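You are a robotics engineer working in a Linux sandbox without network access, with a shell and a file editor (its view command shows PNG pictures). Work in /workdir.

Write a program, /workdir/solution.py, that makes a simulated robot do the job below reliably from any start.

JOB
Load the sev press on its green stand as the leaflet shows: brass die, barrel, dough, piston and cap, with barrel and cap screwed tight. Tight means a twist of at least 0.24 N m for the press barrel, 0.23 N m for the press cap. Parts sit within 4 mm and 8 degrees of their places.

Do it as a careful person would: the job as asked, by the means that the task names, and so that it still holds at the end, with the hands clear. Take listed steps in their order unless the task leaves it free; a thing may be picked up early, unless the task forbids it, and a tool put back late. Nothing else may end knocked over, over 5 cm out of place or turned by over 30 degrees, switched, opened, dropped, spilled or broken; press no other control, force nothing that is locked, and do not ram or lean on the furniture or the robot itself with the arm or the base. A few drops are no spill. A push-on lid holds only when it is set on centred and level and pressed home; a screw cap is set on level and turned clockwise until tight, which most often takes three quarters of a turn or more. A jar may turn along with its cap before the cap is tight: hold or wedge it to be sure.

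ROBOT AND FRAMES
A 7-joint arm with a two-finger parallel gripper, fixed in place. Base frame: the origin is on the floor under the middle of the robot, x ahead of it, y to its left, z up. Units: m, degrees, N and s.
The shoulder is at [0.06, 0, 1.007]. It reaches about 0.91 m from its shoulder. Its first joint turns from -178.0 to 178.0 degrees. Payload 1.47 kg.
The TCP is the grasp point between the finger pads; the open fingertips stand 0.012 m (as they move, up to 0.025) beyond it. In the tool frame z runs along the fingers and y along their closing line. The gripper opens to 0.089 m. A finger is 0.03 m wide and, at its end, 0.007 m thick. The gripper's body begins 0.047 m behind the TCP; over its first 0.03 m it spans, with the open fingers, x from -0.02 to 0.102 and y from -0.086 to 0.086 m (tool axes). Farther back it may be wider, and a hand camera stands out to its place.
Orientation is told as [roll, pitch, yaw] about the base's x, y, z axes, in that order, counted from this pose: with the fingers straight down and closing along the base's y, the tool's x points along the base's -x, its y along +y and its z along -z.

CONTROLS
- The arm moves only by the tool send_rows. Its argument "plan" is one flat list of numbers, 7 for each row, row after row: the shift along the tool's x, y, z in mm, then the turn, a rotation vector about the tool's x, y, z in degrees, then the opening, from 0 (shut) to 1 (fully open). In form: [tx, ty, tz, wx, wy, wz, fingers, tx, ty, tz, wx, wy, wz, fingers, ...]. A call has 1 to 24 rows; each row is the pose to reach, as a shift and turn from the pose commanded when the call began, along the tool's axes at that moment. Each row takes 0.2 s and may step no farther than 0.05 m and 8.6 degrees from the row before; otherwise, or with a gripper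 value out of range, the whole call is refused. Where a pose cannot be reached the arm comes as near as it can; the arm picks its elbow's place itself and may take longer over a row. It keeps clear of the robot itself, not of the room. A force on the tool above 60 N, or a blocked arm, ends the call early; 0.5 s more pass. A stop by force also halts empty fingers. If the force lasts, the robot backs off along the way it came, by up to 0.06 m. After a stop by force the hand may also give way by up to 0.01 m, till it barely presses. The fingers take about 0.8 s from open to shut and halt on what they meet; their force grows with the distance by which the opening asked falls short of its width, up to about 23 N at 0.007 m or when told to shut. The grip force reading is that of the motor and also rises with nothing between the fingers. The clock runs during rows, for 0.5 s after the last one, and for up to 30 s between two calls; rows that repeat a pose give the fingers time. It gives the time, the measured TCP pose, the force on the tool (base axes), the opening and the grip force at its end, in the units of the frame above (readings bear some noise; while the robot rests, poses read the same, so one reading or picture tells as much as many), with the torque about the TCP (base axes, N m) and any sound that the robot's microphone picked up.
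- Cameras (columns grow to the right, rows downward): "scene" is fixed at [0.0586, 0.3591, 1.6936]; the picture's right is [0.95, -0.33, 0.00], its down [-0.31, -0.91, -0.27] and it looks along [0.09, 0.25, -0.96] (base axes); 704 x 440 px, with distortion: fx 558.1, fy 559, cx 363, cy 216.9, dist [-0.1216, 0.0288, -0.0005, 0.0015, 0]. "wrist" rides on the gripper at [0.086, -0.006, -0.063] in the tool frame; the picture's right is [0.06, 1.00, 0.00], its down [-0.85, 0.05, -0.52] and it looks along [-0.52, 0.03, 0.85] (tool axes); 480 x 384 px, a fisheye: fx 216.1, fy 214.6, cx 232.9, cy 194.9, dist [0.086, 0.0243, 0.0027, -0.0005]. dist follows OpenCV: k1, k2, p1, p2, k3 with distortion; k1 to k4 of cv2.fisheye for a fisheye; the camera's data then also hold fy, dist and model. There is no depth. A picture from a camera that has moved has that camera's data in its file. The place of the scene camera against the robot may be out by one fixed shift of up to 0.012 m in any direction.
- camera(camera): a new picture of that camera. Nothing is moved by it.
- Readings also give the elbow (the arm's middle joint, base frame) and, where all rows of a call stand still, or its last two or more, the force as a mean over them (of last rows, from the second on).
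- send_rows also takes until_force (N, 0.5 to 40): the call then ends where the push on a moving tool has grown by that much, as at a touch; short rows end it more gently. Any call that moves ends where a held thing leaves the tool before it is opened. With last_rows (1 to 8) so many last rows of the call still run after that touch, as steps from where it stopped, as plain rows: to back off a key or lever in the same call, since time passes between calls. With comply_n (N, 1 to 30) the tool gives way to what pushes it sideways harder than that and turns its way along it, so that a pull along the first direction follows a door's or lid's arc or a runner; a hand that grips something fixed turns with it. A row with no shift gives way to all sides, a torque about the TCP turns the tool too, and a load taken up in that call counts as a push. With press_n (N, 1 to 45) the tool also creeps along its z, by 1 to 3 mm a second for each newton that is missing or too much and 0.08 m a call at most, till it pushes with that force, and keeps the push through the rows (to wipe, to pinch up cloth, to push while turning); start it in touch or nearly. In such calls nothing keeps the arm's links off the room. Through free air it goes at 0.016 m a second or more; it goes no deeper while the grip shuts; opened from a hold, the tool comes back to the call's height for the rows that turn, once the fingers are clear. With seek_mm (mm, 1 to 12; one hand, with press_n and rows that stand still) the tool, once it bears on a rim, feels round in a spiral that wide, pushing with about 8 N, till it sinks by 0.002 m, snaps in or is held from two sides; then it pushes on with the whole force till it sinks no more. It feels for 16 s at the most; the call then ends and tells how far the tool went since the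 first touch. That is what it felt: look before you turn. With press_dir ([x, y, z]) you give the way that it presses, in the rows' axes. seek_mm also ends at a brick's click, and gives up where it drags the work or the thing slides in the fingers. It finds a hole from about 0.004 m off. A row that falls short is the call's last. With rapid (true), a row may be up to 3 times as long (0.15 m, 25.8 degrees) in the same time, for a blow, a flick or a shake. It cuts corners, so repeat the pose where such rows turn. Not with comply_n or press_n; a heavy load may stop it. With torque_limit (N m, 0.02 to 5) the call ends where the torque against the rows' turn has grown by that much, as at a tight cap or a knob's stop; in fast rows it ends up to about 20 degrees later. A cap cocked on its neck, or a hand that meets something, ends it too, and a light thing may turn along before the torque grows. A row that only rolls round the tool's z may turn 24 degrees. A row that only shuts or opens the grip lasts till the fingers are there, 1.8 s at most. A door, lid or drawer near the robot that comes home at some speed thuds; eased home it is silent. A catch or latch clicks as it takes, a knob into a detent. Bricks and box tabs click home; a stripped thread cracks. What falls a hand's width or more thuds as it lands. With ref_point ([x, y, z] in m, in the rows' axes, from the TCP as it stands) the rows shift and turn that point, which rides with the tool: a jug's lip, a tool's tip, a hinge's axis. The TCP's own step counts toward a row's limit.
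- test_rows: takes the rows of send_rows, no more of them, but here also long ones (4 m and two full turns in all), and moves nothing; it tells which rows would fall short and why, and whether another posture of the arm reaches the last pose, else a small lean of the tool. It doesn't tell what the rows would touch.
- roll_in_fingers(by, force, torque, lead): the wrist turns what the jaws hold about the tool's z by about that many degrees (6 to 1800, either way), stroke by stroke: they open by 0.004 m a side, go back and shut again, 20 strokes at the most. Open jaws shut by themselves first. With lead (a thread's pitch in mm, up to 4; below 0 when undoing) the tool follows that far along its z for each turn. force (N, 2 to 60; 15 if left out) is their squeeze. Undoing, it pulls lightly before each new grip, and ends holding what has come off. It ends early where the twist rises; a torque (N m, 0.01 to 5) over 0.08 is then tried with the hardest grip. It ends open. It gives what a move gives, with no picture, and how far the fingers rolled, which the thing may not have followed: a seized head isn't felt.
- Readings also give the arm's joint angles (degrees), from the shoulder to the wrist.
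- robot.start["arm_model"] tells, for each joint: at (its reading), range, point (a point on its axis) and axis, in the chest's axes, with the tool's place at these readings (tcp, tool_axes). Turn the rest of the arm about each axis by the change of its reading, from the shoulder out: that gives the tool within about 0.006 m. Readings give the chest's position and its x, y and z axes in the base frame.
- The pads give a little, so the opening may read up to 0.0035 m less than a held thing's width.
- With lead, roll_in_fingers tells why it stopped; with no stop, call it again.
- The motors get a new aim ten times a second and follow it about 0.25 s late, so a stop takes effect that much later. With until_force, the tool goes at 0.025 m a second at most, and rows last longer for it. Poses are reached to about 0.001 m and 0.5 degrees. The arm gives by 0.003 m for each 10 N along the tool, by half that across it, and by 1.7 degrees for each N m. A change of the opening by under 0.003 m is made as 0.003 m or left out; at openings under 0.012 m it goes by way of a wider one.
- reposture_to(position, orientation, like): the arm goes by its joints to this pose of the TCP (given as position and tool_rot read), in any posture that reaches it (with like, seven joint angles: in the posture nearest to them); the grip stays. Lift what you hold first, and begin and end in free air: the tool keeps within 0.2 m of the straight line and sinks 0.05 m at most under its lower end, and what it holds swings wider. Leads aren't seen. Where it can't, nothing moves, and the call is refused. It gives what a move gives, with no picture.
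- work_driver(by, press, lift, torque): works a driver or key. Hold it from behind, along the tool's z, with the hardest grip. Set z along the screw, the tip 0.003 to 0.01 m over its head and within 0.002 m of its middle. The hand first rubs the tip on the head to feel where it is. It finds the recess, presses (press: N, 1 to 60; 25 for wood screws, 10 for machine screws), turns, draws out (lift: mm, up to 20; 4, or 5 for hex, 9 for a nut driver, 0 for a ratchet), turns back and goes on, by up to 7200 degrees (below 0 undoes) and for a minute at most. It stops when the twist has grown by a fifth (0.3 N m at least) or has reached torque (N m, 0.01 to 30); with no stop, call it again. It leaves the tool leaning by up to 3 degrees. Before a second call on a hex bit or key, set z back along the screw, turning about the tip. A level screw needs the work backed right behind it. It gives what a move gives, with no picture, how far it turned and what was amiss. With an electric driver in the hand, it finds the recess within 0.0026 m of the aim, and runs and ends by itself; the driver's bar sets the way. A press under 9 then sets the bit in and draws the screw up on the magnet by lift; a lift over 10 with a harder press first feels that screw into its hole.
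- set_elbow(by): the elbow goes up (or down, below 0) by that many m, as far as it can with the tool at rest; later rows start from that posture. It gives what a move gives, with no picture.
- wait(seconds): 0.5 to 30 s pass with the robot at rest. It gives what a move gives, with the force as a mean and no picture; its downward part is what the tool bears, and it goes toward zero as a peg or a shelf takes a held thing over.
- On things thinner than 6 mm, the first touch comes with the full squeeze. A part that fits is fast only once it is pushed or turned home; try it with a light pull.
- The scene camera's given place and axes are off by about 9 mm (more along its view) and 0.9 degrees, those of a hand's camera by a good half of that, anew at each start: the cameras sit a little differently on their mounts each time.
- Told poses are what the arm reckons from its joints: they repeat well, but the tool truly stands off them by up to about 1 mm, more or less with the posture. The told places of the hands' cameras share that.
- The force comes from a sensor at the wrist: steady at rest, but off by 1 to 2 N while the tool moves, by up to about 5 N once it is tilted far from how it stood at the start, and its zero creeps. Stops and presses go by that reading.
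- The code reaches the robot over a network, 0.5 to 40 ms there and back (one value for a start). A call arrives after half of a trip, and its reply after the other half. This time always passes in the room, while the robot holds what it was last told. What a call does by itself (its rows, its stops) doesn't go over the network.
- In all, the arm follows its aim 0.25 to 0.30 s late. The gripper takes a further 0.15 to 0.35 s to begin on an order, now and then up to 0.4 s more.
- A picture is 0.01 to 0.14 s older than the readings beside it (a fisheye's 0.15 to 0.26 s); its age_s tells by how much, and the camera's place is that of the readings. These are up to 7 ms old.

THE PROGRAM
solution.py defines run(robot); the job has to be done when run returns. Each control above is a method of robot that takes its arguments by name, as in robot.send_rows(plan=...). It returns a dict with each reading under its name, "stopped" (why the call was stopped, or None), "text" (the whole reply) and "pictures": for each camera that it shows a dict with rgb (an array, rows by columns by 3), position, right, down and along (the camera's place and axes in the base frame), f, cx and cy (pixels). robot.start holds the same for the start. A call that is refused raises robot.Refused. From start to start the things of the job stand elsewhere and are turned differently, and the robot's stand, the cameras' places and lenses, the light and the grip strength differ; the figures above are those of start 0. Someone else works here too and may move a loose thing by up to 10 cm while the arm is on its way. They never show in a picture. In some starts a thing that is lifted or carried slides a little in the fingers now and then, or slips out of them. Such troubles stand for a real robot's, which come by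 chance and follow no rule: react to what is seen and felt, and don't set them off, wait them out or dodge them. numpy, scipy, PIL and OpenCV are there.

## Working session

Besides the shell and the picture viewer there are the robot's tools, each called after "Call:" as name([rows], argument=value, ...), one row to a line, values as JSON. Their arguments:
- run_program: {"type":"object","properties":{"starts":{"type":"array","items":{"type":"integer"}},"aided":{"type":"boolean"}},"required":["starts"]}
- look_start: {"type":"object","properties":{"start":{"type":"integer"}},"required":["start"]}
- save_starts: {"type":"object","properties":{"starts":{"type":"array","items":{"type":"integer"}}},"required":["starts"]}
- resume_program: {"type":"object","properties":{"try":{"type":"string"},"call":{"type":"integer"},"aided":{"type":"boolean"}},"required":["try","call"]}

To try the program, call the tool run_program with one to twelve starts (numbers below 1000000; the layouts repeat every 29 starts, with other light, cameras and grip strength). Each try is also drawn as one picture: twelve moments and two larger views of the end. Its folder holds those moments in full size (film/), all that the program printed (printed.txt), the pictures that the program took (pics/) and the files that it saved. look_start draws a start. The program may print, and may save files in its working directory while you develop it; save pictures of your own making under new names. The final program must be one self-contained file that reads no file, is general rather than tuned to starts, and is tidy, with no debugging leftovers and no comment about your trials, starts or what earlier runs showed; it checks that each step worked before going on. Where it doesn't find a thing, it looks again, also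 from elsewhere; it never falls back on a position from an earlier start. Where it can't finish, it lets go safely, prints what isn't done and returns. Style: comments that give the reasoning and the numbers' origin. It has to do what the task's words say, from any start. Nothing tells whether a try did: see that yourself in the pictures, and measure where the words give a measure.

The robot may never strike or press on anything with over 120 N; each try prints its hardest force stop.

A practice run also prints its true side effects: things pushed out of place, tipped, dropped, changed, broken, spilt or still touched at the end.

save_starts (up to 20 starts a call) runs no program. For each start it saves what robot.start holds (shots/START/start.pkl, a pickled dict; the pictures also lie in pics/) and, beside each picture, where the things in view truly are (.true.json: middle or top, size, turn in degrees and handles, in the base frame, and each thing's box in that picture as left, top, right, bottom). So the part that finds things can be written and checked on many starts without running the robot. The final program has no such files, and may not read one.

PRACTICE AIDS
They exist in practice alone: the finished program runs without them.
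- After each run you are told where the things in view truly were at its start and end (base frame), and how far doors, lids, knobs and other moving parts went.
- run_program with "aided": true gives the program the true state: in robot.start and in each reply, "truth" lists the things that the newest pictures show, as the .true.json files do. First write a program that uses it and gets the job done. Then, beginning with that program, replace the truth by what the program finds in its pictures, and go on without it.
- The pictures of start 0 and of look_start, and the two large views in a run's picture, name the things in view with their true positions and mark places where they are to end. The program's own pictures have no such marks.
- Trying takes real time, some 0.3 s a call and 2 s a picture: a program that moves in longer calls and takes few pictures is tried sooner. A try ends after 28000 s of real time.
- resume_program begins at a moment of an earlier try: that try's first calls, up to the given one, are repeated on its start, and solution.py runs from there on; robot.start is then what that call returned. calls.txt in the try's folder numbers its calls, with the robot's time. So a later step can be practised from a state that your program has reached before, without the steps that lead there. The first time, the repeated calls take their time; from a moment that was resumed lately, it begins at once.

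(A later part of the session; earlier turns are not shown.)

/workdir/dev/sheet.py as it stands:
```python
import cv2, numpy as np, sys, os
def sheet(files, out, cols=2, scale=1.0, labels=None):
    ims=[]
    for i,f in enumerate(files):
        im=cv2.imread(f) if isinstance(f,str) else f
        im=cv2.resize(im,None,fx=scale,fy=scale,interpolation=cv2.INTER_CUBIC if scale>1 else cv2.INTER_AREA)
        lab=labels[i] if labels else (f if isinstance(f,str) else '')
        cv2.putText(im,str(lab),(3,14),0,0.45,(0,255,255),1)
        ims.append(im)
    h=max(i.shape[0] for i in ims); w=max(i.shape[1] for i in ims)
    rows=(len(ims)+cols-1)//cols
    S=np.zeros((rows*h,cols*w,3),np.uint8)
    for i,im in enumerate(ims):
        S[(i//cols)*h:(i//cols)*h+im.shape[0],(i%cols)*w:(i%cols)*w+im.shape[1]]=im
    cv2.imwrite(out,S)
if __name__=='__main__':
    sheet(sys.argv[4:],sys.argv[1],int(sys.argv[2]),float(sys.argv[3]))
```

```bash
cd /workdir && cat src/70_pilot.py src/68_grips.py src/65_arm.py
```

```text
# ---------------------------------------------------------------- finding ways

AMPLE = 0.03    # a gap from which on more room brings no gain
CLUTTER = 0.02  # height of the low things that are not modelled: saucer, die rest, sweet box
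LOOSE = 0.075   # height of the tallest loose part, the dough, which may have been put anywhere
AROUND = np.vstack([np.eye(3), -np.eye(3)])


class Room:
    """What is known to stand on the table."""

    def __init__(self):
        self.table = TABLE_GUESS
        self.leaflet = None
        self.press = []  # the stand and the parts fixed on it
        self.loose = {}
        self.spots = []

    def others(self, kind):
        return self.press + [part for part in self.loose.values() if part.kind != kind]

    def gap(self, points, but=None):
        """Distance of points from everything on the table but one kind of part."""
        gap = np.full(points.shape[:-1], AMPLE)
        if not self.press:
            return gap
        stand = self.press[0]
        for part in self.others(but) + [Part("legs", stand.p, stand.R, stand.scale)]:
            near = ((points - part.middle) ** 2).sum(-1) < 0.11 ** 2
            gap[near] = np.minimum(gap[near], part.distance(points[near]))
        return np.minimum(gap, self.leaflet.distance(points))


def crowding(gap):
    """Cost of a gap: slight down to 6 mm, then steep. The models err on the large side by 4 mm."""
    cost = 0.4 * (1 - gap / AMPLE) + np.maximum(0.006 - gap, 0) / 0.002
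    return np.where(gap > -0.004, cost, np.inf)


class Pilot:
    """Takes the hand, and what it holds, about the room without touching anything."""

    def __init__(self, arm, room):
        self.arm, self.room = arm, room
        self.held = None  # the part in the fingers, in the tool's frame

    def hand(self, width=None):
        return hand_points(self.arm.width if width is None else width, self.arm.eye)

    def spread(self, P, R, q, body):
        """Base-frame points of a body that rides with the tool, followed by the forearm's."""
        joints = self.arm.chain.forward(q)[2]
        forearm = np.linspace(joints[:, 5], joints[:, 3], 6, axis=1)[:, :, None] + 0.055 * AROUND
        return np.concatenate([P[:, None] + body @ R.transpose(0, 2, 1),
                               forearm.reshape(len(P), -1, 3)], 1)

    def cost(self, P, R, back=0, width=None, but=None):
        """How awkward tool poses are when entered straight from P + back; inf if impossible."""
        body = self.hand(width)
        total = np.zeros(len(P))
        for share in (0, 1, 0.25, 0.6) if np.any(back) else (0,):
            live = np.flatnonzero(np.isfinite(total))
            if not len(live):
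                break
            at = (P + share * back)[live]
            q, strain = self.arm.chain.solve(at, R[live])
            points = self.spread(at, R[live], q, body)
            floor = np.full(points.shape[1], CLUTTER - 0.004)
            floor[:len(body)][body[:, 2] > -0.015] = -0.0045  # fingers may go down to the table
            gap = np.minimum(self.room.gap(points, but), points[..., 2] - self.room.table - floor)
            total[live] = np.maximum(total[live], strain + crowding(gap.min(1)))
        return total

    def raised(self, p, R, body, height, aside):
        """Joints for a pose lifted until all of the body is that high, and drawn within reach."""
        lift = max(self.room.table + height - (p + body @ R.T)[:, 2].min(), 0)
        if aside and flat(p - self.room.press[0].p) > 0.04:
            p = p + aside * heading(azimuth(p - self.room.press[0].p))
        pulls = np.arange(-0.1, 0.2, 0.02)
        P = p + lift * UP - pulls[:, None] * heading(bearing(p))
        q, strain = self.arm.chain.solve(P, np.tile(R, (len(P), 1, 1)))
        return q[np.argmin(strain + 25 * np.abs(pulls))]

    def routes(self, p, R):
        """Clear ways to a pose, lowest first. Blending joint angles keeps them within reach."""
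        arm, chain = self.arm, self.arm.chain
        body = np.vstack([self.hand()] + ([self.held.skin()] if self.held else []))
        start, goal = arm.posture(), chain.solve(p[None], R[None])[0][0]
        for flare, height, aside in itertools.product(
                (0.1, 0.01), (0, 0.11, 0.16, 0.22, 0.27, 0.33), (0, 0.05) if self.room.press else (0,)):
            stops = [self.raised(*pose, body, height, aside) for pose in ((arm.p, arm.R), (p, R)) if height]
            stops = [start, *stops, goal]
            q = np.vstack([np.linspace(a, b, int(np.abs(b - a).max() / 2) + 2)
                           for a, b in zip(stops, stops[1:])])
            P, axes = chain.forward(q)[:2]
            points = self.spread(P, axes, q, body)
            gone = np.r_[0, np.linalg.norm(np.diff(points, axis=0), axis=2).max(1).cumsum()]

            def roomy(gap, need):  # the ends may be tight, but the way has to open out from there
                funnel = np.minimum(gap[0] + flare * gone, gap[-1] + flare * (gone[-1] - gone))
                return (gap >= np.minimum(funnel - 0.004, need)).all()

            if (roomy(points[..., 2].min(1) - self.room.table, LOOSE)
                    and roomy(self.room.gap(points).min(1), 0.02)):
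                yield self.paced(q, P, axes, p, R)

    def paced(self, q, P, axes, p, R):
        """Rows along a finely sampled way, ending at rest exactly at its goal."""
        shifts = np.linalg.norm(np.diff(P, axis=0), axis=1) / (0.02 if self.held else 0.03)
        turns = np.degrees(np.linalg.norm(rotvec(axes[1:] @ axes[:-1].transpose(0, 2, 1)), axis=1))
        rows = np.r_[0, np.maximum(np.maximum(shifts, turns / (TURN_STEP - 0.5)), 1e-6).cumsum()]
        count = int(rows[-1]) + 1
        share = np.minimum(np.arange(1, count + 3) / count, 1)
        paced = np.column_stack([np.interp(share * rows[-1], rows, joint) for joint in q.T])
        way, axes = self.arm.chain.forward(paced)[:2]
        return way + np.outer(1 - share, self.arm.p - P[0]) + np.outer(share, p - P[-1]), axes

    def travel(self, P, R, cost, back=0):
        """Go to P + back of the cheapest pose that can be reached; returns its index."""
        arm = self.arm
        if self.room.gap(arm.p + self.hand() @ arm.R.T).min() >= AMPLE and not self.held:
            arm.settle_elbow()
        starts = P + back
        for index in np.argsort(cost)[:min(12, np.isfinite(cost).sum())]:
            for _ in range(3):  # a move may be cut short with nothing amiss
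                clear = (way for way in self.routes(starts[index], R[index])
                         if arm.can_follow(np.vstack([way[0], P[index]]), np.vstack([way[1], R[index, None]])))
                way = next(clear, None)
                if way is None:
                    break
                arrived = arm.follow(*way)
                self.check_hold()
                if arrived:
                    return index
        raise Setback("no clear way was found")

    def swivel(self, p, R):
        """Turn the hand on the spot, whichever way round its joints allow."""
        arm = self.arm
        q = np.linspace(arm.posture(), arm.chain.solve(p[None], R[None])[0][0], 100)
        axes = self.paced(q, *arm.chain.forward(q)[:2], p, R)[1]
        arm.follow(np.linspace(arm.p, p, len(axes)), axes)
        arm.slide(p, R)

    def look_from(self, p, R):
        """A picture from a pose, or from the nearest one within reach."""
        pulls = np.arange(-0.2, 0.3, 0.02)
        P, R = p - pulls[:, None] * heading(bearing(p)), np.tile(R, (len(pulls), 1, 1))
        self.travel(P, R, self.cost(P, R) + 50 * np.abs(pulls))
        return self.arm.look()

    def overview(self, centre):
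        """Five pictures from above the leaflet's height that cover 0.35 m round a point."""
        views = []
        for ahead, left, lean in ((-0.17, -0.08, 10), (-0.04, -0.13, 25), (-0.04, 0.03, 25),
                                  (-0.04, 0.19, 25), (-0.17, 0.12, 10)):
            p = at_height(centre + rot(UP, bearing(centre)) @ [ahead, left, 0], self.room.table + 0.31)
            views.append(self.look_from(p, attitude(bearing(centre), lean, bearing(centre))))
        return views

    def close_views(self, part):
        """Two pictures of a place from about 0.2 m, their lines of sight well apart."""
        arm, out = self.arm, bearing(part.middle)
        choices = np.array(list(itertools.product((0.2, 0.25, 0.31), (0, 15, 30, 45), range(-140, 141, 20))))
        R = np.array([attitude(out + side, lean, out) for _, lean, side in choices])
        sights = R @ arm.gaze
        eyes = part.middle - choices[:, :1] * sights
        P = eyes - R @ arm.eye
        cost = self.cost(P, R) + choices @ [8, 0.005, 0] + angle(sights, -UP) / 100
        lines = np.linspace(part.middle, eyes, 12, axis=1)[:, 3:]
        cost += 2 * (1 - self.room.gap(lines, part.kind).min(1) / AMPLE)
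        cost[self.room.gap(P[:, None] + self.hand() @ R.transpose(0, 2, 1)).min(1) < 0.02] = np.inf
        views = []
        for _ in range(2):
            turn = np.abs(choices[:, 2] - wrap(camera_side(arm.R) - bearing(arm.p)))
            index = self.travel(P, R, cost + turn / 1000)
            views.append(arm.look())
            cost += np.maximum(40 - angle(sights, sights[index]), 0) / 10
        return views

    def check_hold(self):
        if self.held is None:
            return
        # Fingers told to shut close up when they lose a part; on dough they only go slack.
        if self.arm.width < girth(self.held) - (0.012 if self.held.kind == "dough" else 0.005) or self.arm.squeeze < 0.8:
            self.held = None
            raise Setback("it slipped out of the fingers")


# ---------------------------------------------------------------- grips

GIRTH = {"die": 51.2, "barrel": 51.2, "dough": 42.4, "piston": 15.2, "cap": 9.2}

# Ways to hold each part, best first: (least and most slant between the fingers and the way
# down the part's axis, height of the grip on the axis, mm that the fingertips pass it by).
# The slant is also the hand's lean once the part is upright.
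GRIPS = {
    "die": [(0, 30, 2, 3), (0, 20, 2, 1), (10, 20, 2, -1.5)],
    "barrel": [(50, 130, 50, 16), (50, 130, 50, 9), (0, 130, 70, 13), (50, 180, 30, 13)],
    "dough": [(0, 30, 58, 9), (40, 90, 46, 12)],
    "piston": [(0, 20, 25, 10), (0, 110, 27, 6)],
    "cap": [(40, 140, 52, 10), (40, 140, 56, 6)],
}


def girth(part):
    return GIRTH[part.kind] * part.scale / 1000


def tool_axes(fingers, closing):
    return np.stack([np.cross(closing, fingers), closing, fingers], -1)


def grips(part, most_lean):
    """Tool poses that hold a part, what speaks against each, and a name for how it holds."""
    # Rolls count from straight down for a lying part, from outward for a standing one.
    first = -UP if abs(part.axis[2]) < 0.8 else heading(bearing(part.middle))
    first = unit(first - part.axis * (first @ part.axis))
    across = turned(np.radians(np.arange(0, 360, 10))[:, None] * part.axis) @ first
    found = []
    for rank, (least, most, height, depth) in enumerate(GRIPS[part.kind]):
        for slant, side in itertools.product(range(least, most + 1, 10), (1, -1)):
            fingers = across * np.sin(np.radians(slant)) - part.axis * np.cos(np.radians(slant))
            for R in tool_axes(fingers, side * np.cross(part.axis, across)):
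                lean = angle(R[:, 2], -UP)
                if lean <= most_lean:
                    p = part.point(height) + R[:, 2] * (depth / 1000 - tip_reach(girth(part)))
                    # From the handle's side the camera cannot see where the cap's rim is.
                    blind = part.kind == "cap" and R[:, 0] @ part.axis > 0
                    cost = 0.3 * rank + lean / 60 + abs(R[2, 1]) + blind
                    found.append((p, R, cost, (rank, slant, side)))
    P, R, cost, holds = zip(*found)
    return np.array(P), np.array(R), np.array(cost), holds


# ---------------------------------------------------------------- the arm

class Setback(Exception):
    """A step did not come out as planned; it may be tried afresh."""


class Stuck(Exception):
    """The job cannot go on."""


GUARD = 15     # N: well over the sensor's error with a load, far under what would do harm
TURN_STEP = 8  # degrees a row; the robot takes up to 8.6


class Arm:
    """The robot's controls, in terms of base-frame poses, and its latest readings."""

    def __init__(self, robot):
        self.robot = robot
        self.chain = Chain(robot.start)
        self.read(robot.start)
        self.opening = OPEN
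        self.mount = np.zeros(6)
        self.wary = False  # after one bump, all moves are slow and end at a touch
        camera = robot.start["pictures"]["wrist"]
        self.eye = (camera["position"] - self.p) @ self.R
        # Things are best seen a little above the picture's middle, away from the fingers.
        self.gaze = unit(np.array(camera["along"]) - 0.1 * np.array(camera["down"])) @ self.R

    def read(self, reply):
        self.p = np.array(reply["position"], float)
        self.R = Rotation.from_euler("xyz", reply["tool_rot"], degrees=True).as_matrix() @ FINGERS_DOWN
        self.joints = np.array(reply["joint angles"], float)
        self.width, self.squeeze = reply["grip_width"], reply["gripper_force"]
        self.force, self.torque = np.array(reply["wrist_force"]), np.array(reply["torque"])
        self.stopped = reply["stopped"] or ""

    def plan(self, P, R):
        """Rows for a list of poses. Counting from the measured pose cancels the arm's sag."""
        turns = np.degrees(rotvec(self.R.T @ R))
        for before, turn in zip(turns, turns[1:]):
            if np.linalg.norm(turn - before) > 180:  # past half a turn: keep counting on
                turn -= 360 * unit(turn)
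        rows = np.column_stack([1000 * (P - self.p) @ self.R, turns,
                                np.full(len(P), np.clip(self.opening / OPEN, 0, 1))])
        return rows.ravel().tolist()

    def follow(self, P, R, **options):
        """Go through poses until they are done or the robot stops; tells whether all were done."""
        if self.wary:
            options.setdefault("until_force", GUARD)
        for first in range(0, max(len(P) - 1, 1), 23):  # calls overlap by a row
            rows = P[first:first + 24], R[first:first + 24]
            self.read(self.robot.send_rows(plan=self.plan(*rows), **options))
            if self.stopped and not any(word in self.stopped for word in ("asked", "left the tool")):
                self.wary = True
                raise Setback("the arm met something")
            if self.stopped or not self.is_at(rows[0][-1], rows[1][-1], 0.004, 2):
                return False
        return True

    def is_at(self, p, R, distance, degrees):
        return (np.linalg.norm(p - self.p) < distance
                and np.linalg.norm(rotvec(self.R.T @ R)) < np.radians(degrees))

    def can_follow(self, P, R):
        some = np.unique(np.linspace(0, len(P) - 1, 24).round().astype(int))
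        try:
            return not self.robot.test_rows(plan=self.plan(P[some], R[some])).get("would fall short")
        except self.robot.Refused:
            return False

    def line(self, p, R, step, rests=0):
        """Poses along a straight line, the last one repeated for the arm to come to rest."""
        turn = rotvec(R @ self.R.T)
        count = int(max(np.linalg.norm(p - self.p) / step, np.degrees(np.linalg.norm(turn)) / TURN_STEP)) + 1
        share = np.minimum(np.arange(1, count + rests + 1) / count, 1)[:, None]
        return self.p + share * (p - self.p), turned(share * turn) @ self.R

    def slide(self, p, R=None, step=0.012):
        """A short straight move, repeated if it leaves the tool off by 0.7 mm or more."""
        R = self.R if R is None else R
        for _ in range(3):
            self.follow(*self.line(p, R, step, rests=2), until_force=GUARD)
            if "force" in self.stopped:
                self.wary = True
                raise Setback("the arm met something")
            if self.is_at(p, R, 0.0007, 0.6):
                break

    def feel(self, p, force, step, R=None):
        """Go straight toward a point until a touch; returns the way that is left.

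        The force reading jumps as the arm sets off, so a touch has to be felt twice.
        """
        R = self.R if R is None else R
        touch = None
        for _ in range(6):
            if self.follow(*self.line(p, R, step), until_force=force):
                break
            if touch is not None and np.linalg.norm(self.p - touch) < 0.0015:
                break
            touch = self.p
        return np.linalg.norm(p - self.p)

    def creep(self, p, R):
        """Lower a lightly held part in short moves until it rests on something.

        A stop by force would take so slack a grip for empty fingers and upset it.
        """
        self.grip(self.opening)
        carried = self.force[2]
        for point in self.line(p, R, 0.004)[0]:
            self.follow(*self.line(point, R, 0.003, rests=3))
            if self.force[2] - carried > 1.3:
                break
        return np.linalg.norm(p - self.p)

    def grip(self, opening):
        self.opening = min(opening, OPEN)
        for _ in range(2):  # the robot cuts the call short if a part shifts in the fingers
            if self.follow(*self.line(self.p, self.R, 1, rests=2)):
                break

    def posture(self):
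        """The joint angles that the present pose has with the elbow straight up."""
        q, strain = self.chain.solve(self.p[None], self.R[None])
        return q[0] if np.isfinite(strain[0]) and np.abs(q[0] - self.joints).max() < 120 else self.joints

    def settle_elbow(self):
        """Undo the sideways drift that the elbow gathers over many rows, the tool staying put."""
        q = self.posture()
        if np.abs(q - self.joints).max() > 35 and self.R[2, 2] < -0.5:
            told = Rotation.from_matrix(self.R @ FINGERS_DOWN).as_euler("xyz", degrees=True)
            with contextlib.suppress(self.robot.Refused):
                self.read(self.robot.reposture_to(position=self.p.tolist(), orientation=told.tolist(),
                                                  like=q.tolist()))

    def look(self):
        picture = self.robot.camera(camera="wrist")["pictures"]["wrist"]
        return View(picture, (self.p, self.R, self.width), self.mount)
```

```bash
cd /workdir && cat dev/wrap.py dev/held.py dev/show.py dev/lib.py; ls runs/023_start5 runs/023_start5/pics | head -40
```

```text
# ======== development logging (not part of the final program)
import builtins, pickle, time, sys, traceback
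np.set_printoptions(precision=4, suppress=True, linewidth=200)
_LOG = open('log.txt', 'w'); _S = dict(n=0, t=0, views=[], T={}, job=None, depth=0)
_N = {'die':'brass sev die','barrel':'press barrel','dough':'gram flour dough','piston':'press piston','cap':'press cap','steel die':'steel gathiya die'}
def _say(*a): builtins.print('%3d %4.0f' % (_S['n'], _S['t']), *a, file=_LOG, flush=True)
def print(*a): builtins.print(*a); _say('PRINT', *a)
class _Robot:
    def __init__(s, r): s.r = r; s.start = r.start; s.Refused = r.Refused
    def __getattr__(s, name):
        f = getattr(s.r, name)
        def g(**kw):
            try: o = f(**kw)
            except s.Refused as e: _say('REFUSED', name, str(e)[:200]); raise
            finally: _S['n'] += 1
            _S['t'] = o.get('t', _S['t'])
            if name == 'camera':
                _S['T'] = {t['name']: t for t in o.get('truth') or []}; a = _S['job'].arm
                c = dict(o['pictures'][kw['camera']]); c.update(tag=sys._getframe(2).f_code.co_name, tp=a.p, tR=a.R, w=a.width, truth=o.get('truth'), mount=a.mount, n=_S['n'])
                h = _S['job'].pilot.held; c['held'] = h and (h.kind, h.p, h.R, h.scale)
                _S['views'].append(c)
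            elif name == 'test_rows':
                if o.get('would fall short'): _say('  test', o['would fall short'][:140])
            else:
                sh = [v for k, v in o.items() if 'reach' in k]
                if o['stopped'] or sh or 'sound' in o['text'] or 'heard' in o['text']:
                    _say('  stop', (o['stopped'] or '')[11:60], str(sh)[:130] if sh else '', o['position'], 'F', o['wrist_force'], 'Tz', o['torque'][2], 'w', o['grip_width'], o['gripper_force'], {k: v for k, v in o.items() if 'sound' in k or 'heard' in k} or '', o['joint angles'] if sh else '')
            return o
        return g
def _cmp(part):
    if part is None: return 'None'
    t = _S['T'].get(_N[part.kind])
    return '%s %s tilt %.0f ' % (part.kind, part.middle.round(3), angle(part.axis, UP)) + ('err %s true tilt %s' % ((1000 * (part.middle - t['centre'])).round(1), t['tilt']) if t else '')
_CODES = [f.__code__ for f in vars(Job).values() if hasattr(f, '__code__')]
def _after(cls, name, note):
    f = getattr(cls, name)
    def g(self, *a, **k):
        t0 = time.process_time(); r = f(self, *a, **k); _say(name, note(self, r, *a), '(%.0fs)' % (time.process_time() - t0) if time.process_time() - t0 > 3 else ''); return r
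    setattr(cls, name, g)
_after(Job, 'measure_stand', lambda j, r, g: (r, j.stand and j.stand.p, j.stand and round(float(j.stand.scale), 3), j.stand and round(float(flat(j.stand.p - SHOULDER)), 3)))
_after(Job, 'take_stock', lambda j, r, *a: '; '.join('%s %s %.0f' % (k, p.middle.round(3), angle(p.axis, UP)) for k, p in j.room.loose.items()) + ' spots %d' % len(j.room.spots))
_after(Job, 'locate', lambda j, r, k: _cmp(j.room.loose[k]) + ' sup %.2f v%d' % (support(j.room.loose[k], r, j.room.others(k)), len(_S['views']) - 1))
_after(Job, 'choose_grip', lambda j, r, p: 'cost %.2f slant %.0f lean %.0f cam %.2f open %.3f' % (r[2].min(), angle(r[1][r[2].argmin()][:, 2], -p.axis), angle(r[1][r[2].argmin()][:, 2], -UP), r[1][r[2].argmin()][:, 0] @ p.axis, r[3]))
_after(Job, 'has_slid', lambda j, r: '%s %s w %.4f %.1f v%d %s' % (r, _cmp(j.pilot.held.carried(j.arm.p, j.arm.R)), j.arm.width, j.arm.squeeze, len(_S['views']) - 1, _S.pop('fit', '')))
_after(Job, 'pick', lambda j, r, k: 'w %.4f %.1f v%d %s' % (j.arm.width, j.arm.squeeze, len(_S['views']) - 1, _S.pop('fit', '')))
_after(Job, 'squeeze_gently', lambda j, r, w: (round(w, 4), j.arm.opening, j.arm.width, j.arm.squeeze))
_after(Job, 'probe', lambda j, r, h, l, *a: (r and round(float(r), 1), l))
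_after(Job, 'sight_on_press', lambda j, r, k: _cmp(r) + (' foot %.1f' % j.drawn_height(r.p) if r else '') + ' v%d' % (len(_S['views']) - 1))
_after(Job, 'tighten', lambda j, r, *a: np.round(r, 2))
_after(Job, 'screw', lambda j, r, p: r)
_after(Job, 'put_down', lambda j, r: '')
def _trace(frame, event, arg):
    n = frame.f_code.co_name
    if event == 'return' and n in ('sight_held', 'set_in', 'screw', 'tighten', 'pick', 'sight_on_press', 'measure_stand'):
        L = frame.f_locals
        if n == 'sight_held': _S['fit'] = 'sup %.2f d %s %.1f%s' % (arg[1], (1000 * (arg[0].p - L['held'].p)).round(1), angle(arg[0].axis, L['held'].axis), ' multi' * ('other' in L))
        else: _say('   ', n, {k: np.round(L[k], 3).tolist() for k in ('foot', 'sunk', 'along', 'across', 'total', 'stalls', 'twists', 'zero', 'short', 'share') if k in L})
_init = Job.__init__
def _i(self, robot): _init(self, robot); _S['job'] = self
Job.__init__ = _i
def _snap(name):
    f = getattr(Job, name)
    def g(self, *a):
        r = self.room; P = lambda p: p and (p.kind, p.p, p.R, p.scale)
        _S.setdefault('snaps', {})[_S['n']] = dict(at=name, todo=list(self.todo), press=[P(p) for p in r.press], loose=[P(p) for p in r.loose.values()], spots=r.spots, mount=self.arm.mount, held=P(self.pilot.held), opening=self.arm.opening, pose=(self.arm.p, self.arm.R, self.arm.width), taken=P(self.taken), first=self.first_sight, leaflet=(r.leaflet.foot, azimuth(r.leaflet.axes[:, 0])))
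        return f(self, *a)
    setattr(Job, name, g)
for _n in ('pick', 'set_in', 'screwed_on'): _snap(_n)
_RESUME = None
def _restore(j):
    s = _RESUME['snap']; r = j.room; j.arm.read(_S['now']); j.todo = s['todo']; r.press = [Part(*p) for p in s['press']]; j.stand = r.press[0]; r.table = j.stand.p[2]
    r.loose = {p[0]: Part(*p) for p in s['loose']}; r.spots = s['spots']; j.arm.mount = s['mount']; j.pilot.held = s['held'] and Part(*s['held']); j.arm.opening = s['opening']; j.taken = s.get('taken') and Part(*s['taken']); j.first_sight = s.get('first'); r.leaflet = Leaflet(*s['leaflet'])
    for name in {'pick': (), 'set_in': ('free_hand', 'pick'), 'screwed_on': ('pick', 'set_in')}[s['at']]:
        setattr(j, name, lambda *a, name=name: delattr(j, name))
_run = run
def run(robot):
    mon = sys.monitoring; mon.use_tool_id(4, 'dev'); mon.register_callback(4, mon.events.PY_RETURN, lambda code, off, val: _trace(sys._getframe(1), 'return', val))
    for f in _CODES: mon.set_local_events(4, f, mon.events.PY_RETURN)
    robot = _Robot(robot)
    if _RESUME: _S['now'], robot.start, _S['n'], Job.find_stand = robot.start, _RESUME['start'], _RESUME['n'], _restore
    try: _run(robot)
    except Exception: _say(traceback.format_exc()); raise
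    finally:
        j = _S['job']; _say('cpu %.0f pics %d' % (time.process_time(), len(_S['views'])))
        for c in _S['views']: c['rgb'] = cv2.imencode('.png', np.asarray(c['rgb'], np.uint8))[1]
        pickle.dump(_S['views'], open('views.pkl', 'wb'))
        if j.stand: pickle.dump((j.stand.p, j.stand.scale, j.arm.mount, j.room.leaflet.foot, azimuth(j.room.leaflet.axes[:, 0]), {k: v for k, v in robot.start.items()}), open('cal.pkl', 'wb'))
        pickle.dump(_S.get('snaps'), open('snaps.pkl', 'wb'))
from lib import *
ims=[]
for a in sys.argv[1:]:
    d,I=a.split(':'); d='runs/'+d; V,T=load(d); raw=pickle.load(open(d+'/views.pkl','rb'))
    for i in map(int,I.split(',')):
        c=raw[i]; p=Part(*c['held']).carried(c['tp'],c['tR'])
        ims.append(draw(V[i],[p],centre=p.point(LENGTH[p.kind]*.4),half=125,zoom=2))
sheet(ims,'pics/a.png',min(3,len(ims)),1.0)
import sys,pickle; from sheet import *
V=pickle.load(open(sys.argv[1]+'/views.pkl','rb'))
for c in V:
    if c['rgb'].ndim<3: c['rgb']=cv2.imdecode(c['rgb'],1)
if len(sys.argv)<3: print([(i,v['tag']) for i,v in enumerate(V)])
else:
    I=[int(i) for i in sys.argv[2].split(',')]; sheet([V[i]['rgb'][...,::-1].copy() for i in I],'pics/a.png',min(4,len(I)),1.0,['%d %s'%(i,V[i]['tag']) for i in I])
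import sys,pickle,glob,time,os
sys.path.insert(0,'/workdir/dev')
from sheet import sheet
exec(''.join(open(f).read() for f in sorted(glob.glob('/workdir/src/*.py'))))
np.set_printoptions(precision=4,suppress=True,linewidth=180)
def load(d):
    V=pickle.load(open(d+'/views.pkl','rb')); T={}; out=[]
    for c in V:
        if c['rgb'].ndim<3: c['rgb']=cv2.imdecode(c['rgb'],1)
        v=View(c,(c['tp'],c['tR'],c['w']) if 'tp' in c and c['model']=='fisheye' else None,V[-1].get('mount',np.zeros(6))); v.tag=c['tag']; out.append(v)
        for t in c.get('truth') or []: T.setdefault(t['name'],t)
    return out,T
def draw(v,parts,centre=None,half=80,zoom=3,mask=False,dots=True):
    im=v.rgb.astype(np.uint8)[...,::-1].copy()
    if mask: im[v.clear<0.5,2]=140
    c=v.project(parts[0].point(TUBES[parts[0].kind][-1][1]*0.6) if centre is None else centre) if half else np.array([240,192])
    hx,hy=(half,half) if half else (240,192)
    M=np.array([[zoom,0,-(c[0]-hx)*zoom],[0,zoom,-(c[1]-hy)*zoom]],float)
    im=cv2.warpAffine(im,M,(int(2*hx*zoom),int(2*hy*zoom)),flags=cv2.INTER_CUBIC)
    for p in parts if dots else []:
        _,uv,_=sighted(p,v,[q for q in parts if q is not p])
        for u in uv: cv2.circle(im,tuple(np.round((M@np.r_[u,1])*4).astype(int)),3,(255,0,255),-1,cv2.LINE_AA,2)
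    return im
NAMES={'die':'brass sev die','barrel':'press barrel','dough':'gram flour dough','piston':'press piston','cap':'press cap'}
def job_at(run,n):
    d='/workdir/runs/'+run; s=pickle.load(open(d+'/snaps.pkl','rb'))[n]
    class Rb: start=pickle.load(open(d+'/cal.pkl','rb'))[5]
    j=Job(Rb()); r=j.room; j.todo=s['todo']; r.press=[Part(*p) for p in s['press']]; j.stand=r.press[0]; r.table=j.stand.p[2]
    r.loose={p[0]:Part(*p) for p in s['loose']}; r.spots=s['spots']; j.arm.mount=s['mount']; j.pilot.held=s['held'] and Part(*s['held']); r.leaflet=Leaflet(*s['leaflet'])
    c=[c for c in pickle.load(open(d+'/views.pkl','rb')) if c['n']<=n][-1]; a=j.arm; a.p,a.R,a.width=s.get('pose') or (c['tp'],c['tR'],c['w']); a.joints=a.chain.solve(a.p[None],a.R[None])[0][0]
    return j
runs/023_start5:
cal.pkl
calls.txt
film
film.png
log.txt
pics
printed.txt
snaps.pkl
solution.py
views.pkl

runs/023_start5/pics:
000_scene.json
000_scene.png
000_wrist.json
000_wrist.png
002_scene.json
002_scene.png
007_wrist.json
007_wrist.png
010_wrist.json
010_wrist.png
014_wrist.json
014_wrist.png
017_wrist.json
017_wrist.png
020_wrist.json
020_wrist.png
024_wrist.json
024_wrist.png
028_wrist.json
028_wrist.png
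031_wrist.json
031_wrist.png
035_wrist.json
035_wrist.png
055_wrist.json
055_wrist.png
059_wrist.json
```

```bash
cd /workdir && python dev/held.py 023_start5:35,36,37 && cat src/30_shape.py
```

```text
# ---------------------------------------------------------------- shapes

# Every part is a stack of tubes round its own z axis: (from z, to z, outer radius, bore
# radius) in mm, for a press whose barrel is 100 mm long. The whole set is scaled by one
# factor, which is measured on the stand. The cap's last tube is its handle, along x.
RING_TOP, RING_BORE = 81.9, 28
TUBES = {
    "stand": [(0, 4.3, 61.3, 0), (66, 66.3, 34.4, 19.4), (66.3, RING_TOP, 34.4, RING_BORE)],
    "legs": [(0, 40, 50, 0), (40, 66, 43, 0)],  # only as an obstacle
    "die": [(0, 4, 25.6, 0)],
    "steel die": [(0, 4, 25.6, 0)],
    "barrel": [(0, 99.5, 25.3, 23.5)],
    "dough": [(2.5, 63, 21.2, 0)],  # without its rounded edges
    "piston": [(0.8, 9.3, 22.2, 0), (9.3, 30.8, 7.6, 0)],
    "cap": [(0, 12, 29.2, 26.5), (12, 14.3, 29.2, 0), (14.3, 27.7, 9.2, 0), (27.7, 84, 4.5, 0),
            (-34.2, 34.2, 6.8, 0)],
}
HANDLE_HEIGHT = 89
LENGTH = {kind: tubes[-1][1] for kind, tubes in TUBES.items()} | {"dough": 66, "cap": 95.8}


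class Part:
    """A shape at a place: p is the middle of its foot, R its axes."""

    def __init__(self, kind, p, R, scale):
        self.kind, self.p, self.R, self.scale = kind, np.array(p, float), R, scale
        self.axis = R[:, 2]
        self.middle = self.point(LENGTH[kind] / 2)

    def moved(self, shift, turn=np.eye(3), about=None):
        """This part turned about a point (its middle by default) and then shifted."""
        about = self.middle if about is None else about
        return Part(self.kind, about + turn @ (self.p - about) + shift, turn @ self.R, self.scale)

    def carried(self, p, R):
        """This part, given in the tool's frame, as it stands with the tool at a pose."""
        return Part(self.kind, p + R @ self.p, R @ self.R, self.scale)

    def in_tool(self, p, R):
        return self.carried(-p @ R, R.T)

    def upturned(self):
        return self.moved(0, rot(self.R[:, 0], 180))

    def skin(self):
        """Points spread over the part's outside."""
        a = np.radians(np.arange(0, 360, 30))
        return np.vstack([p + np.stack([radius * np.cos(a), radius * np.sin(a), 0 * a + z], 1) @ R.T
                          for p, R, z0, z1, radius, _ in self.tubes()
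                          for z in np.linspace(z0, z1, int((z1 - z0) / 0.025) + 2)])

    def point(self, height):
        """The point of the axis at a height given in the drawing's mm."""
        return self.p + self.axis * height * self.scale / 1000

    def tubes(self):
        """(origin, axes, from z, to z, radius, bore) of each tube, in the base frame."""
        for i, tube in enumerate(TUBES[self.kind]):
            sizes = np.array(tube) * self.scale / 1000
            if (self.kind, i) == ("cap", 4):
                yield (self.point(HANDLE_HEIGHT), self.R[:, [1, 2, 0]], *sizes)
            else:
                yield (self.p, self.R, *sizes)

    def outline(self, eye, spacing=3):
        """Points and tangents of all rims, and of the tubes' sides as seen from `eye`."""
        points, tangents = [], []
        for drawn, (p, R, z0, z1, radius, bore) in zip(TUBES[self.kind], self.tubes()):
            local, along = [], []
            for r, nominal in ((radius, drawn[2]), (bore, drawn[3])):
                if nominal == RING_BORE:  # chamfered, so it shows no sharp rim
                    continue
                a = np.linspace(0, 2 * np.pi, int(2 * np.pi * nominal / spacing), endpoint=False)
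                cos, sin = np.cos(a), np.sin(a)
                for z in (z0, z1):
                    local.append(np.stack([r * cos, r * sin, 0 * a + z], 1))
                    along.append(np.stack([-sin, cos, 0 * a], 1))
            e = (eye - p) @ R
            graze = np.arccos(min(1, radius / max(flat(e), 1e-9)))
            z = np.linspace(z0, z1, int((drawn[1] - drawn[0]) / spacing) + 2)[1:-1]
            for sign in (1, -1):
                a = np.arctan2(e[1], e[0]) + sign * graze
                local.append(np.stack([0 * z + radius * np.cos(a), 0 * z + radius * np.sin(a), z], 1))
                along.append(np.tile(sign * UP, (len(z), 1)))
            points.append(p + np.vstack(local) @ R.T)
            tangents.append(np.vstack(along) @ R.T)
        return np.vstack(points), np.vstack(tangents)

    def hides(self, points, eye, grow=-0.0002):
        """Whether the line from each point to the eye passes through this part."""
        hidden = np.zeros(points.shape[:-1], bool)
        for p, R, z0, z1, radius, bore in self.tubes():
            start = (points - p) @ R
            ray = (eye - p) @ R - start + 1e-12
            a = ray[..., 0] ** 2 + ray[..., 1] ** 2
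            mid = -(ray[..., 0] * start[..., 0] + ray[..., 1] * start[..., 1]) / a
            miss = start[..., 0] ** 2 + start[..., 1] ** 2 - a * mid ** 2
            outer = np.sqrt(np.maximum((radius + grow) ** 2 - miss, 0) / a)
            inner = np.sqrt(np.maximum((bore - grow) ** 2 - miss, 0) / a) if bore else 0
            t0 = (z0 - grow - start[..., 2]) / ray[..., 2]
            t1 = (z1 + grow - start[..., 2]) / ray[..., 2]
            enter = np.maximum(np.maximum(np.minimum(t0, t1), mid - outer), 0)
            leave = np.minimum(np.minimum(np.maximum(t0, t1), mid + outer), 1)
            hidden |= (enter < leave) & ((enter < mid - inner) | (leave > mid + inner))
        return hidden

    def distance(self, points):
        """Distance of points from the part, its bores taken as filled; below 0 inside."""
        nearest = np.full(points.shape[:-1], np.inf)
        for p, R, z0, z1, radius, _ in self.tubes():
            local = (points - p) @ R
            side = flat(local) - radius
            end = np.maximum(z0 - local[..., 2], local[..., 2] - z1)
            outside = np.hypot(np.maximum(side, 0), np.maximum(end, 0))
            nearest = np.minimum(nearest, outside + np.minimum(np.maximum(side, end), 0))
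        return nearest


def sighted(part, view, others, spacing=3):
    """Indices, pixels and normals of the outline points that a view can show."""
    points, tangents = part.outline(view.p, spacing)
    uv, normal, shown = view.trace(points, tangents)
    shown &= ~part.hides(points, view.p)
    for other in others:
        shown &= ~other.hides(points, view.p)
    return np.flatnonzero(shown), uv[shown], normal[shown]


def find_edges(view, uv, normal, reach):
    """Offset in pixels and strength of the best edge within `reach` along each normal."""
    offsets = np.arange(-reach - 0.5, reach + 0.75, 0.5)
    across = view.contrast(uv[:, None] + offsets[:, None] * normal[:, None], normal[:, None])
    strength = ndimage.gaussian_filter1d(np.linalg.norm(across, axis=-1), 0.8, axis=1, mode="nearest")
    left, mid, right = strength[:, :-2], strength[:, 1:-1], strength[:, 2:]
    merit = np.sqrt(mid) * (mid >= left) * (mid > right) * np.exp(-0.7 * (offsets[1:-1] / reach) ** 2)
    best = np.arange(len(uv)), merit.argmax(1)
    bend = np.minimum(left[best] - 2 * mid[best] + right[best], -1e-9)
    shift = np.clip(0.25 * (left[best] - right[best]) / bend, -0.25, 0.25)  # top of a parabola
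    return offsets[1:-1][best[1]] + shift, mid[best] * (merit[best] > 0)


def fit(build, spread, views, others=(), reaches=(6, 4, 3, 2, 1.5, 1.5)):
    """Move a model's outline onto the edges in several views at once.

    build(x) gives the part for the parameters x, which are expected within `spread` of
    zero. Each round pairs outline points with edges and takes robust Gauss-Newton steps.
    Returns the parameters.
    """
    spread = np.array(spread, float)
    x = np.zeros(len(spread))
    for reach in reaches:
        part = build(x * spread)
        seen = [sighted(part, view, others) for view in views]
        edges = [find_edges(v, uv, normal, reach) for v, (_, uv, normal) in zip(views, seen)]
        offset, strength = (np.concatenate(column) for column in zip(*edges))
        columns = []
        for nudge in 0.01 * np.eye(len(x)):
            part = build((x + nudge) * spread)
            columns.append(np.concatenate([
                ((v.project(part.outline(v.p)[0][index]) - uv) * normal).sum(1) / 0.01
                for v, (index, uv, normal) in zip(views, seen)]))
        J = np.array(columns).T
        step = np.zeros(len(x))
        for _ in range(6):
            weight = np.minimum(strength / 0.05, 1) / (1 + ((offset - J @ step) / (0.3 * reach)) ** 2)
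            step = np.linalg.solve(J.T * weight @ J + np.eye(len(x)), J.T * weight @ offset - x)
        x += step
    return x * spread


def support(part, views, others=()):
    """Share of the visible outline that lies on an edge, to within a pixel."""
    hits = []
    for view in views:
        _, uv, normal = sighted(part, view, others)
        offset, strength = find_edges(view, uv, normal, 2)
        hits.append((np.abs(offset) < 1) * np.clip(strength / 0.02 - 0.5, 0, 1))
    hits = np.concatenate(hits)
    return hits.sum() / (len(hits) + 5)
```

View /workdir/pics/a.png

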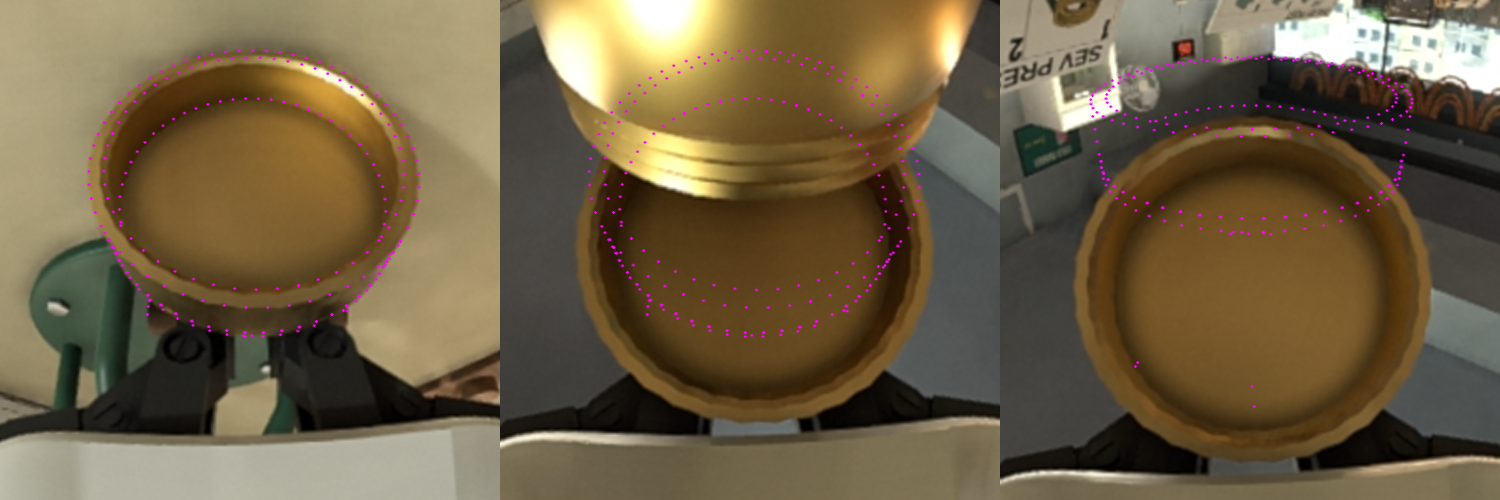

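```bash
cd /workdir && cat src/20_view.py src/50_search.py
```

```text
# ---------------------------------------------------------------- pictures

def lookup(image, uv):
    """Bilinear samples of an image at pixel positions; zero outside it."""
    points = uv.reshape(-1, 2).astype(np.float32)
    count = len(points)
    padded = np.zeros((count // 1024 + 1, 1024, 2), np.float32)  # remap wants a modest 2-D map
    padded.reshape(-1, 2)[:count] = points
    out = cv2.remap(image, padded, None, cv2.INTER_LINEAR)
    return out.reshape((-1,) + image.shape[2:])[:count].reshape(uv.shape[:-1] + image.shape[2:])


class View:
    """One picture with its camera. `hand` is the tool's (position, axes, opening) in it."""

    def __init__(self, picture, hand=None, mount=np.zeros(6)):
        self.lens = picture
        self.hand = hand
        self.told_p = np.array(picture["position"], float)
        self.told_axes = Rotation.from_matrix(
            np.array([picture["right"], picture["down"], picture["along"]], float)).as_matrix()
        self.rgb = np.asarray(picture["rgb"], np.float32)
        # In logarithms, exposure and colour cast are mere offsets. Hue counts for more than
        # brightness, because shadows and glints change mainly the latter.
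        r, g, b = np.moveaxis(np.log(cv2.GaussianBlur(self.rgb, (0, 0), 0.7) + 15), -1, 0)
        self.colour = np.stack([0.25 * (r + g + b), (r + g) / 2 - b, 1.2 * (r - g)], -1)
        self.slope = [cv2.Sobel(self.colour, -1, *d, scale=0.125) for d in ((1, 0), (0, 1))]
        self.remount(mount)
        self.mask_hand()

    def remount(self, mount):
        """Correct the told camera pose by a shift and a rotation vector in camera axes."""
        self.p = self.told_p + mount[:3] @ self.told_axes
        self.axes = turned(mount[3:]) @ self.told_axes

    def flatten(self, share):
        """Have things appear pressed to a share of their width, as dough is by the fingers."""
        p, R, _ = self.hand
        press = R @ np.diag([1, share, 1]) @ R.T
        self.p, self.axes = p + np.linalg.solve(press, self.p - p), self.axes @ press

    def project(self, points):
        x, y, z = np.moveaxis((points - self.p) @ self.axes.T, -1, 0)
        k = self.lens["dist"]
        if self.lens["model"] == "fisheye":
            r = np.hypot(x, y) + 1e-12
            t = np.arctan2(r, z)
            t2 = t * t
            gain = t * (1 + t2 * (k[0] + t2 * (k[1] + t2 * (k[2] + t2 * k[3]))))
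            gain = np.where(t < 1.4, gain, 9.0) / r  # beyond the lens's field: off the picture
            u, v = x * gain, y * gain
        else:
            x, y = x / np.maximum(z, 1e-3), y / np.maximum(z, 1e-3)
            r2 = np.minimum(x * x + y * y, 1.5)
            gain = 1 + r2 * (k[0] + r2 * (k[1] + r2 * k[4]))
            u = x * gain + 2 * k[2] * x * y + k[3] * (r2 + 2 * x * x)
            v = y * gain + 2 * k[3] * x * y + k[2] * (r2 + 2 * y * y)
        return np.stack([self.lens["cx"] + self.lens["f"] * u,
                         self.lens["cy"] + self.lens["fy"] * v], -1)

    def mask_hand(self):
        """Note how far each pixel sees: not past the hand, nor in the fisheye's black corners."""
        rows, columns = self.rgb.shape[:2]
        self.range = np.zeros((rows, columns), np.float32)
        self.range[2:-2, 2:-2] = 1
        if self.hand is not None:
            p, R, width = self.hand
            for piece in hand_pieces(width, grow=2):
                points = p + piece @ R.T
                uv = self.project(points)
                uv = uv[np.abs(uv - [columns / 2, rows / 2]).max(1) < columns]
                if len(uv) > 2:
                    hull = cv2.convexHull(uv.round().astype(np.int32))
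                    nearest = np.linalg.norm(points - self.p, axis=1).min()
                    layer = cv2.fillConvexPoly(np.ones_like(self.range), hull, nearest)
                    self.range = np.minimum(self.range, layer)
            v, u = np.mgrid[:rows, :columns]
            self.range[np.hypot(u - self.lens["cx"], v - self.lens["cy"]) > 0.53 * columns] = 0
        self.clear = np.float32(self.range == 1)
        self.range = cv2.erode(self.range, None)

    def contrast(self, uv, normal):
        """Change of colour per pixel across an edge with the given normal."""
        return (lookup(self.slope[0], uv) * normal[..., :1]
                + lookup(self.slope[1], uv) * normal[..., 1:])

    def trace(self, points, tangents):
        """Pixels and edge normals of outline points, and which of them are in plain sight."""
        uv = self.project(points)
        along = unit(self.project(points + 2e-4 * tangents) - uv)
        shown = lookup(self.range, uv) > np.linalg.norm(points - self.p, axis=-1)
        return uv, along[..., ::-1] * [1, -1], shown


# ---------------------------------------------------------------- searching the table

# How each part can rest: (tilt of its axis in degrees, height of its underside in m). The
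# first is how it is laid out, the others are how it may land after a slip. The cap and the
# piston lean where rim and top both touch; the dies lie on the pegs of their rest.
RESTS = {
    "die": [(0, 0.0195), (0, 0)],
    "steel die": [(0, 0.0195)],
    "barrel": [(90, 0), (0, 0)],
    "dough": [(0, 0), (90, 0)],
    "piston": [(0, 0), (125, 0), (90, 0)],
    "cap": [(106, 0), (0, 0)],
}
CELL = 0.002   # about one pixel of a picture taken from high above the table
LAYER = 0.005


def resting(kind, tilt, turn, middle, floor, scale):
    """A part whose middle is above a given place and whose lowest point is at `floor`."""
    part = Part(kind, np.zeros(3), rot(UP, turn) @ rot(X, tilt), scale)
    lowest = part.outline(UP)[0][:, 2].min()
    return part.moved(at_height(middle - part.middle, floor - lowest))


def edge_layers(views, grid, count):
    """Level slices through the space over the table, holding the edges that the views share.

    An edge is a complex number of twice its angle, so that either sign of contrast adds
    up; its size levels off at 1, so that a faint rim counts as much as a glaring one.
    """
    layers = np.zeros((count,) + grid.shape[:2], np.complex64)
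    for i, layer in enumerate(layers):
        points = (grid + i * LAYER * UP).astype(np.float32)
        total = 0.3
        for view in views:
            uv = view.project(points)
            colour = lookup(view.colour, uv)
            slope = (cv2.Sobel(colour, -1, 0, 1) + 1j * cv2.Sobel(colour, -1, 1, 0)) / 8
            edge = (slope * slope).sum(-1)
            weight = cv2.erode(lookup(view.clear, uv), None) * unit(view.p - points)[..., 2] ** 4
            layer += weight * edge / (np.abs(edge) + 0.03 ** 2)
            total = total + weight
        layer /= total
    return layers


def sweep(layers, part):
    """How well the edges bear out a part (given at the origin) at each place of the slices."""
    eye = part.middle + UP
    points, tangents = part.outline(eye, 4)
    shown = ~part.hides(points, eye) & (flat(tangents) > 0.7)
    cells = np.round(points[shown] / [CELL, CELL, LAYER]).astype(int)
    normals = -(tangents[shown] @ [1, -1j, 0]) ** 2
    margin = 32  # cells: half the longest part
    size = layers.shape[1] - 2 * margin
    score = np.zeros((size, size), np.complex64)
    for (i, j, k), normal in zip(cells + [margin, margin, 0], normals.astype(np.complex64)):
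        score += layers[min(k, len(layers) - 1), i:i + size, j:j + size] * normal
    return np.pad(score.real, margin) / len(cells)


def refine(part, views, others, reaches=(4, 3, 2, 1.5)):
    """Fit the pose of a part that is about where it is given."""
    def build(x):
        return part.moved(x[:3], turned(x[3:]))

    return build(fit(build, [0.004, 0.004, 0.002, 0.1, 0.1, 0.15], views, others, reaches))


def square_up(part, views, others):
    """A part within 4 degrees of plumb or level is exactly so; knowing that sharpens the fit."""
    tilt = angle(part.axis, UP)
    off = tilt - 90 * round(tilt / 90)
    if abs(off) > 4 or part.kind == "cap":
        return part
    part = part.moved(0, rot(np.cross(part.axis, UP), off))

    def build(x):
        return part.moved(x[:3], turned(x[3] * UP))

    return build(fit(build, [0.002, 0.002, 0.002, 0.05], views, others, (3, 2, 1.5)))


def best_of(parts, views, others):
    """The best supported of several fits, with its support."""
    return max(((part, support(part, views, others)) for part in parts), key=lambda pair: pair[1])


def tipped(part):
    """A part and the same tipped four ways, as by the stand's foot or the table's edge."""
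    side = azimuth(part.R[:, 0])
    return [part] + [part.moved(0, rot(heading(side + k), 10)) for k in range(0, 360, 90)]


def yellowness(part, height, radius, views):
    """Median yellow-against-blue on a circle round a part's axis, in the drawing's mm."""
    circle = np.array([heading(a) for a in range(0, 360, 15)]) @ part.R.T
    points = part.point(height) + circle * radius * part.scale / 1000
    samples = [lookup(v.colour, uv)[lookup(v.clear, uv) > 0.99, 1]
               for v in views for uv in [v.project(points)]]
    return np.median(np.concatenate(samples + [[0]]))


def find_parts(kinds, views, centre, room):
    """The most likely pose of each kind of part within 0.4 m of a point."""
    stand = room.press[0]
    grid = level_grid(centre, 0.46, CELL, room.table)
    layers = edge_layers(views, grid, 23)  # up to the height of an upright barrel
    possible = (flat(grid - stand.p) > 0.05) & (room.leaflet.distance(grid) > 0)
    # Brass is yellower than steel by about 0.5; the stand's ring shows how brass looks today.
    least_brass = yellowness(stand, RING_TOP, 31, views) - 0.3
    found = []
    for kind in kinds:
        for unusual, (tilt, raised) in enumerate(RESTS[kind]):
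            period = 360 if tilt and kind in ("cap", "piston") else 180 if tilt or kind == "cap" else 1
            poses = [resting(kind, tilt, turn, np.zeros(3), raised, stand.scale)
                     for turn in range(0, period, 10)]
            scores = np.array([sweep(layers, pose) for pose in poses])
            best = scores.max(0) * possible
            for i, j in peaks(best, 9, 0.2, 4):
                part = refine(poses[scores[:, i, j].argmax()].moved(grid[i, j]), views, room.press)
                share = support(part, views, room.press)
                if 0.3 < share < 0.65 and not unusual and kind in ("dough", "cap"):
                    part, share = best_of([refine(guess, views, room.press) for guess in tipped(part)],
                                          views, room.press)
                if "die" not in kind or (kind == "die") == (yellowness(part, 4, 18, views) > least_brass):
                    found.append((share + best[i, j] - 0.2 * bool(unusual), part))
    # True parts score 1.1 to 1.7. The surest go first, and no two can share a place.
    parts = {}
    for merit, part in sorted(found, key=lambda pair: -pair[0]):
        if merit > 0.7 and all(flat(other.middle - part.middle) > 0.035 for other in parts.values()):
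            parts.setdefault(part.kind, part)
    return parts


def find_free_spots(views, room):
    """Places where plain table top reaches at least 5.5 cm to all sides, roomiest first."""
    step, centre = 0.004, room.press[0].p
    grid = level_grid(centre, 0.32, step, room.table)
    rough, seen = 0, 1e-6
    for view in views:
        uv = view.project(grid)
        weight = lookup(view.clear, uv) * unit(view.p - grid)[..., 2] ** 8
        rough = rough + weight * lookup(cv2.dilate(np.hypot(*view.slope).max(2), None), uv)
        seen = seen + weight
    plain = (rough < 0.03 * seen) & (seen > 0.1) & (room.leaflet.distance(grid) > 0.02)
    width = ndimage.distance_transform_edt(np.pad(plain, 1))[1:-1, 1:-1] * step
    # The floor is plain too, but the table's edge parts it from the patches by the stand.
    patches = ndimage.label(width > 0.02)[0]
    width *= np.isin(patches, patches[flat(grid - centre) < 0.17])
    return [grid[5 * i, 5 * j] for i, j in peaks(width[::5, ::5], 1, 0.055, None)]


class Leaflet:
    """A printed board, 0.42 m wide and 0.265 m high, that leans back by 25 degrees."""

    SLOPE = np.tan(np.radians(25))

    def __init__(self, foot, away):
        self.foot, self.axes = foot, rot(UP, away)

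    def distance(self, points):
        back, side, up = np.moveaxis((points - self.foot) @ self.axes, -1, 0)
        face = (up * self.SLOPE - back) / np.hypot(1, self.SLOPE)
        # Its blank margins leave its place unsure by 2 cm to either side.
        return np.max([face, np.abs(side) - 0.23, up - 0.27, back - 0.2], 0)


def find_leaflet(views, stand):
    """The leaning plane on which the print looks the same from all viewpoints."""
    step, heights = 0.003, np.arange(0.04, 0.2, 0.008)
    grid = level_grid(stand.p, 0.6, step, stand.p[2]).astype(np.float32)
    prints = [(cv2.GaussianBlur(v.colour, (0, 0), 1.2) - cv2.GaussianBlur(v.colour, (0, 0), 4))
              * cv2.erode(v.clear, None, iterations=5)[..., None] for v in views]
    slices = []
    for z in heights:
        seen = np.array([lookup(image, v.project(grid + z * UP)) for v, image in zip(views, prints)])
        seen /= np.linalg.norm(seen, axis=-1, keepdims=True) + 0.04
        slices.append((seen.sum(0) ** 2 - (seen ** 2).sum(0)).sum(-1))
    middle = (len(grid) - 1) / 2
    aways = bearing(stand.p) + np.arange(-70, 71, 2)
    scores = np.zeros((len(aways),) + grid.shape[:2], np.float32)
    for away, score in zip(aways, scores):
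        for z, agreement in zip(heights, slices):
            warp = cv2.getRotationMatrix2D((middle, middle), -away, 1)
            warp[1, 2] -= z * Leaflet.SLOPE / step
            score += cv2.warpAffine(agreement, warp, agreement.shape) / len(heights)
    scores = ndimage.uniform_filter1d(scores, round(0.38 / step), axis=2, mode="constant")
    k, i, j = np.unravel_index(scores.argmax(), scores.shape)
    # The print is densest on the board's right, so its middle is 2 cm left of the peak.
    foot = np.array([i - middle, j - middle, 0]) * step + 0.02 * Y
    return Leaflet(stand.p + rot(UP, aways[k]) @ foot, aways[k])
```

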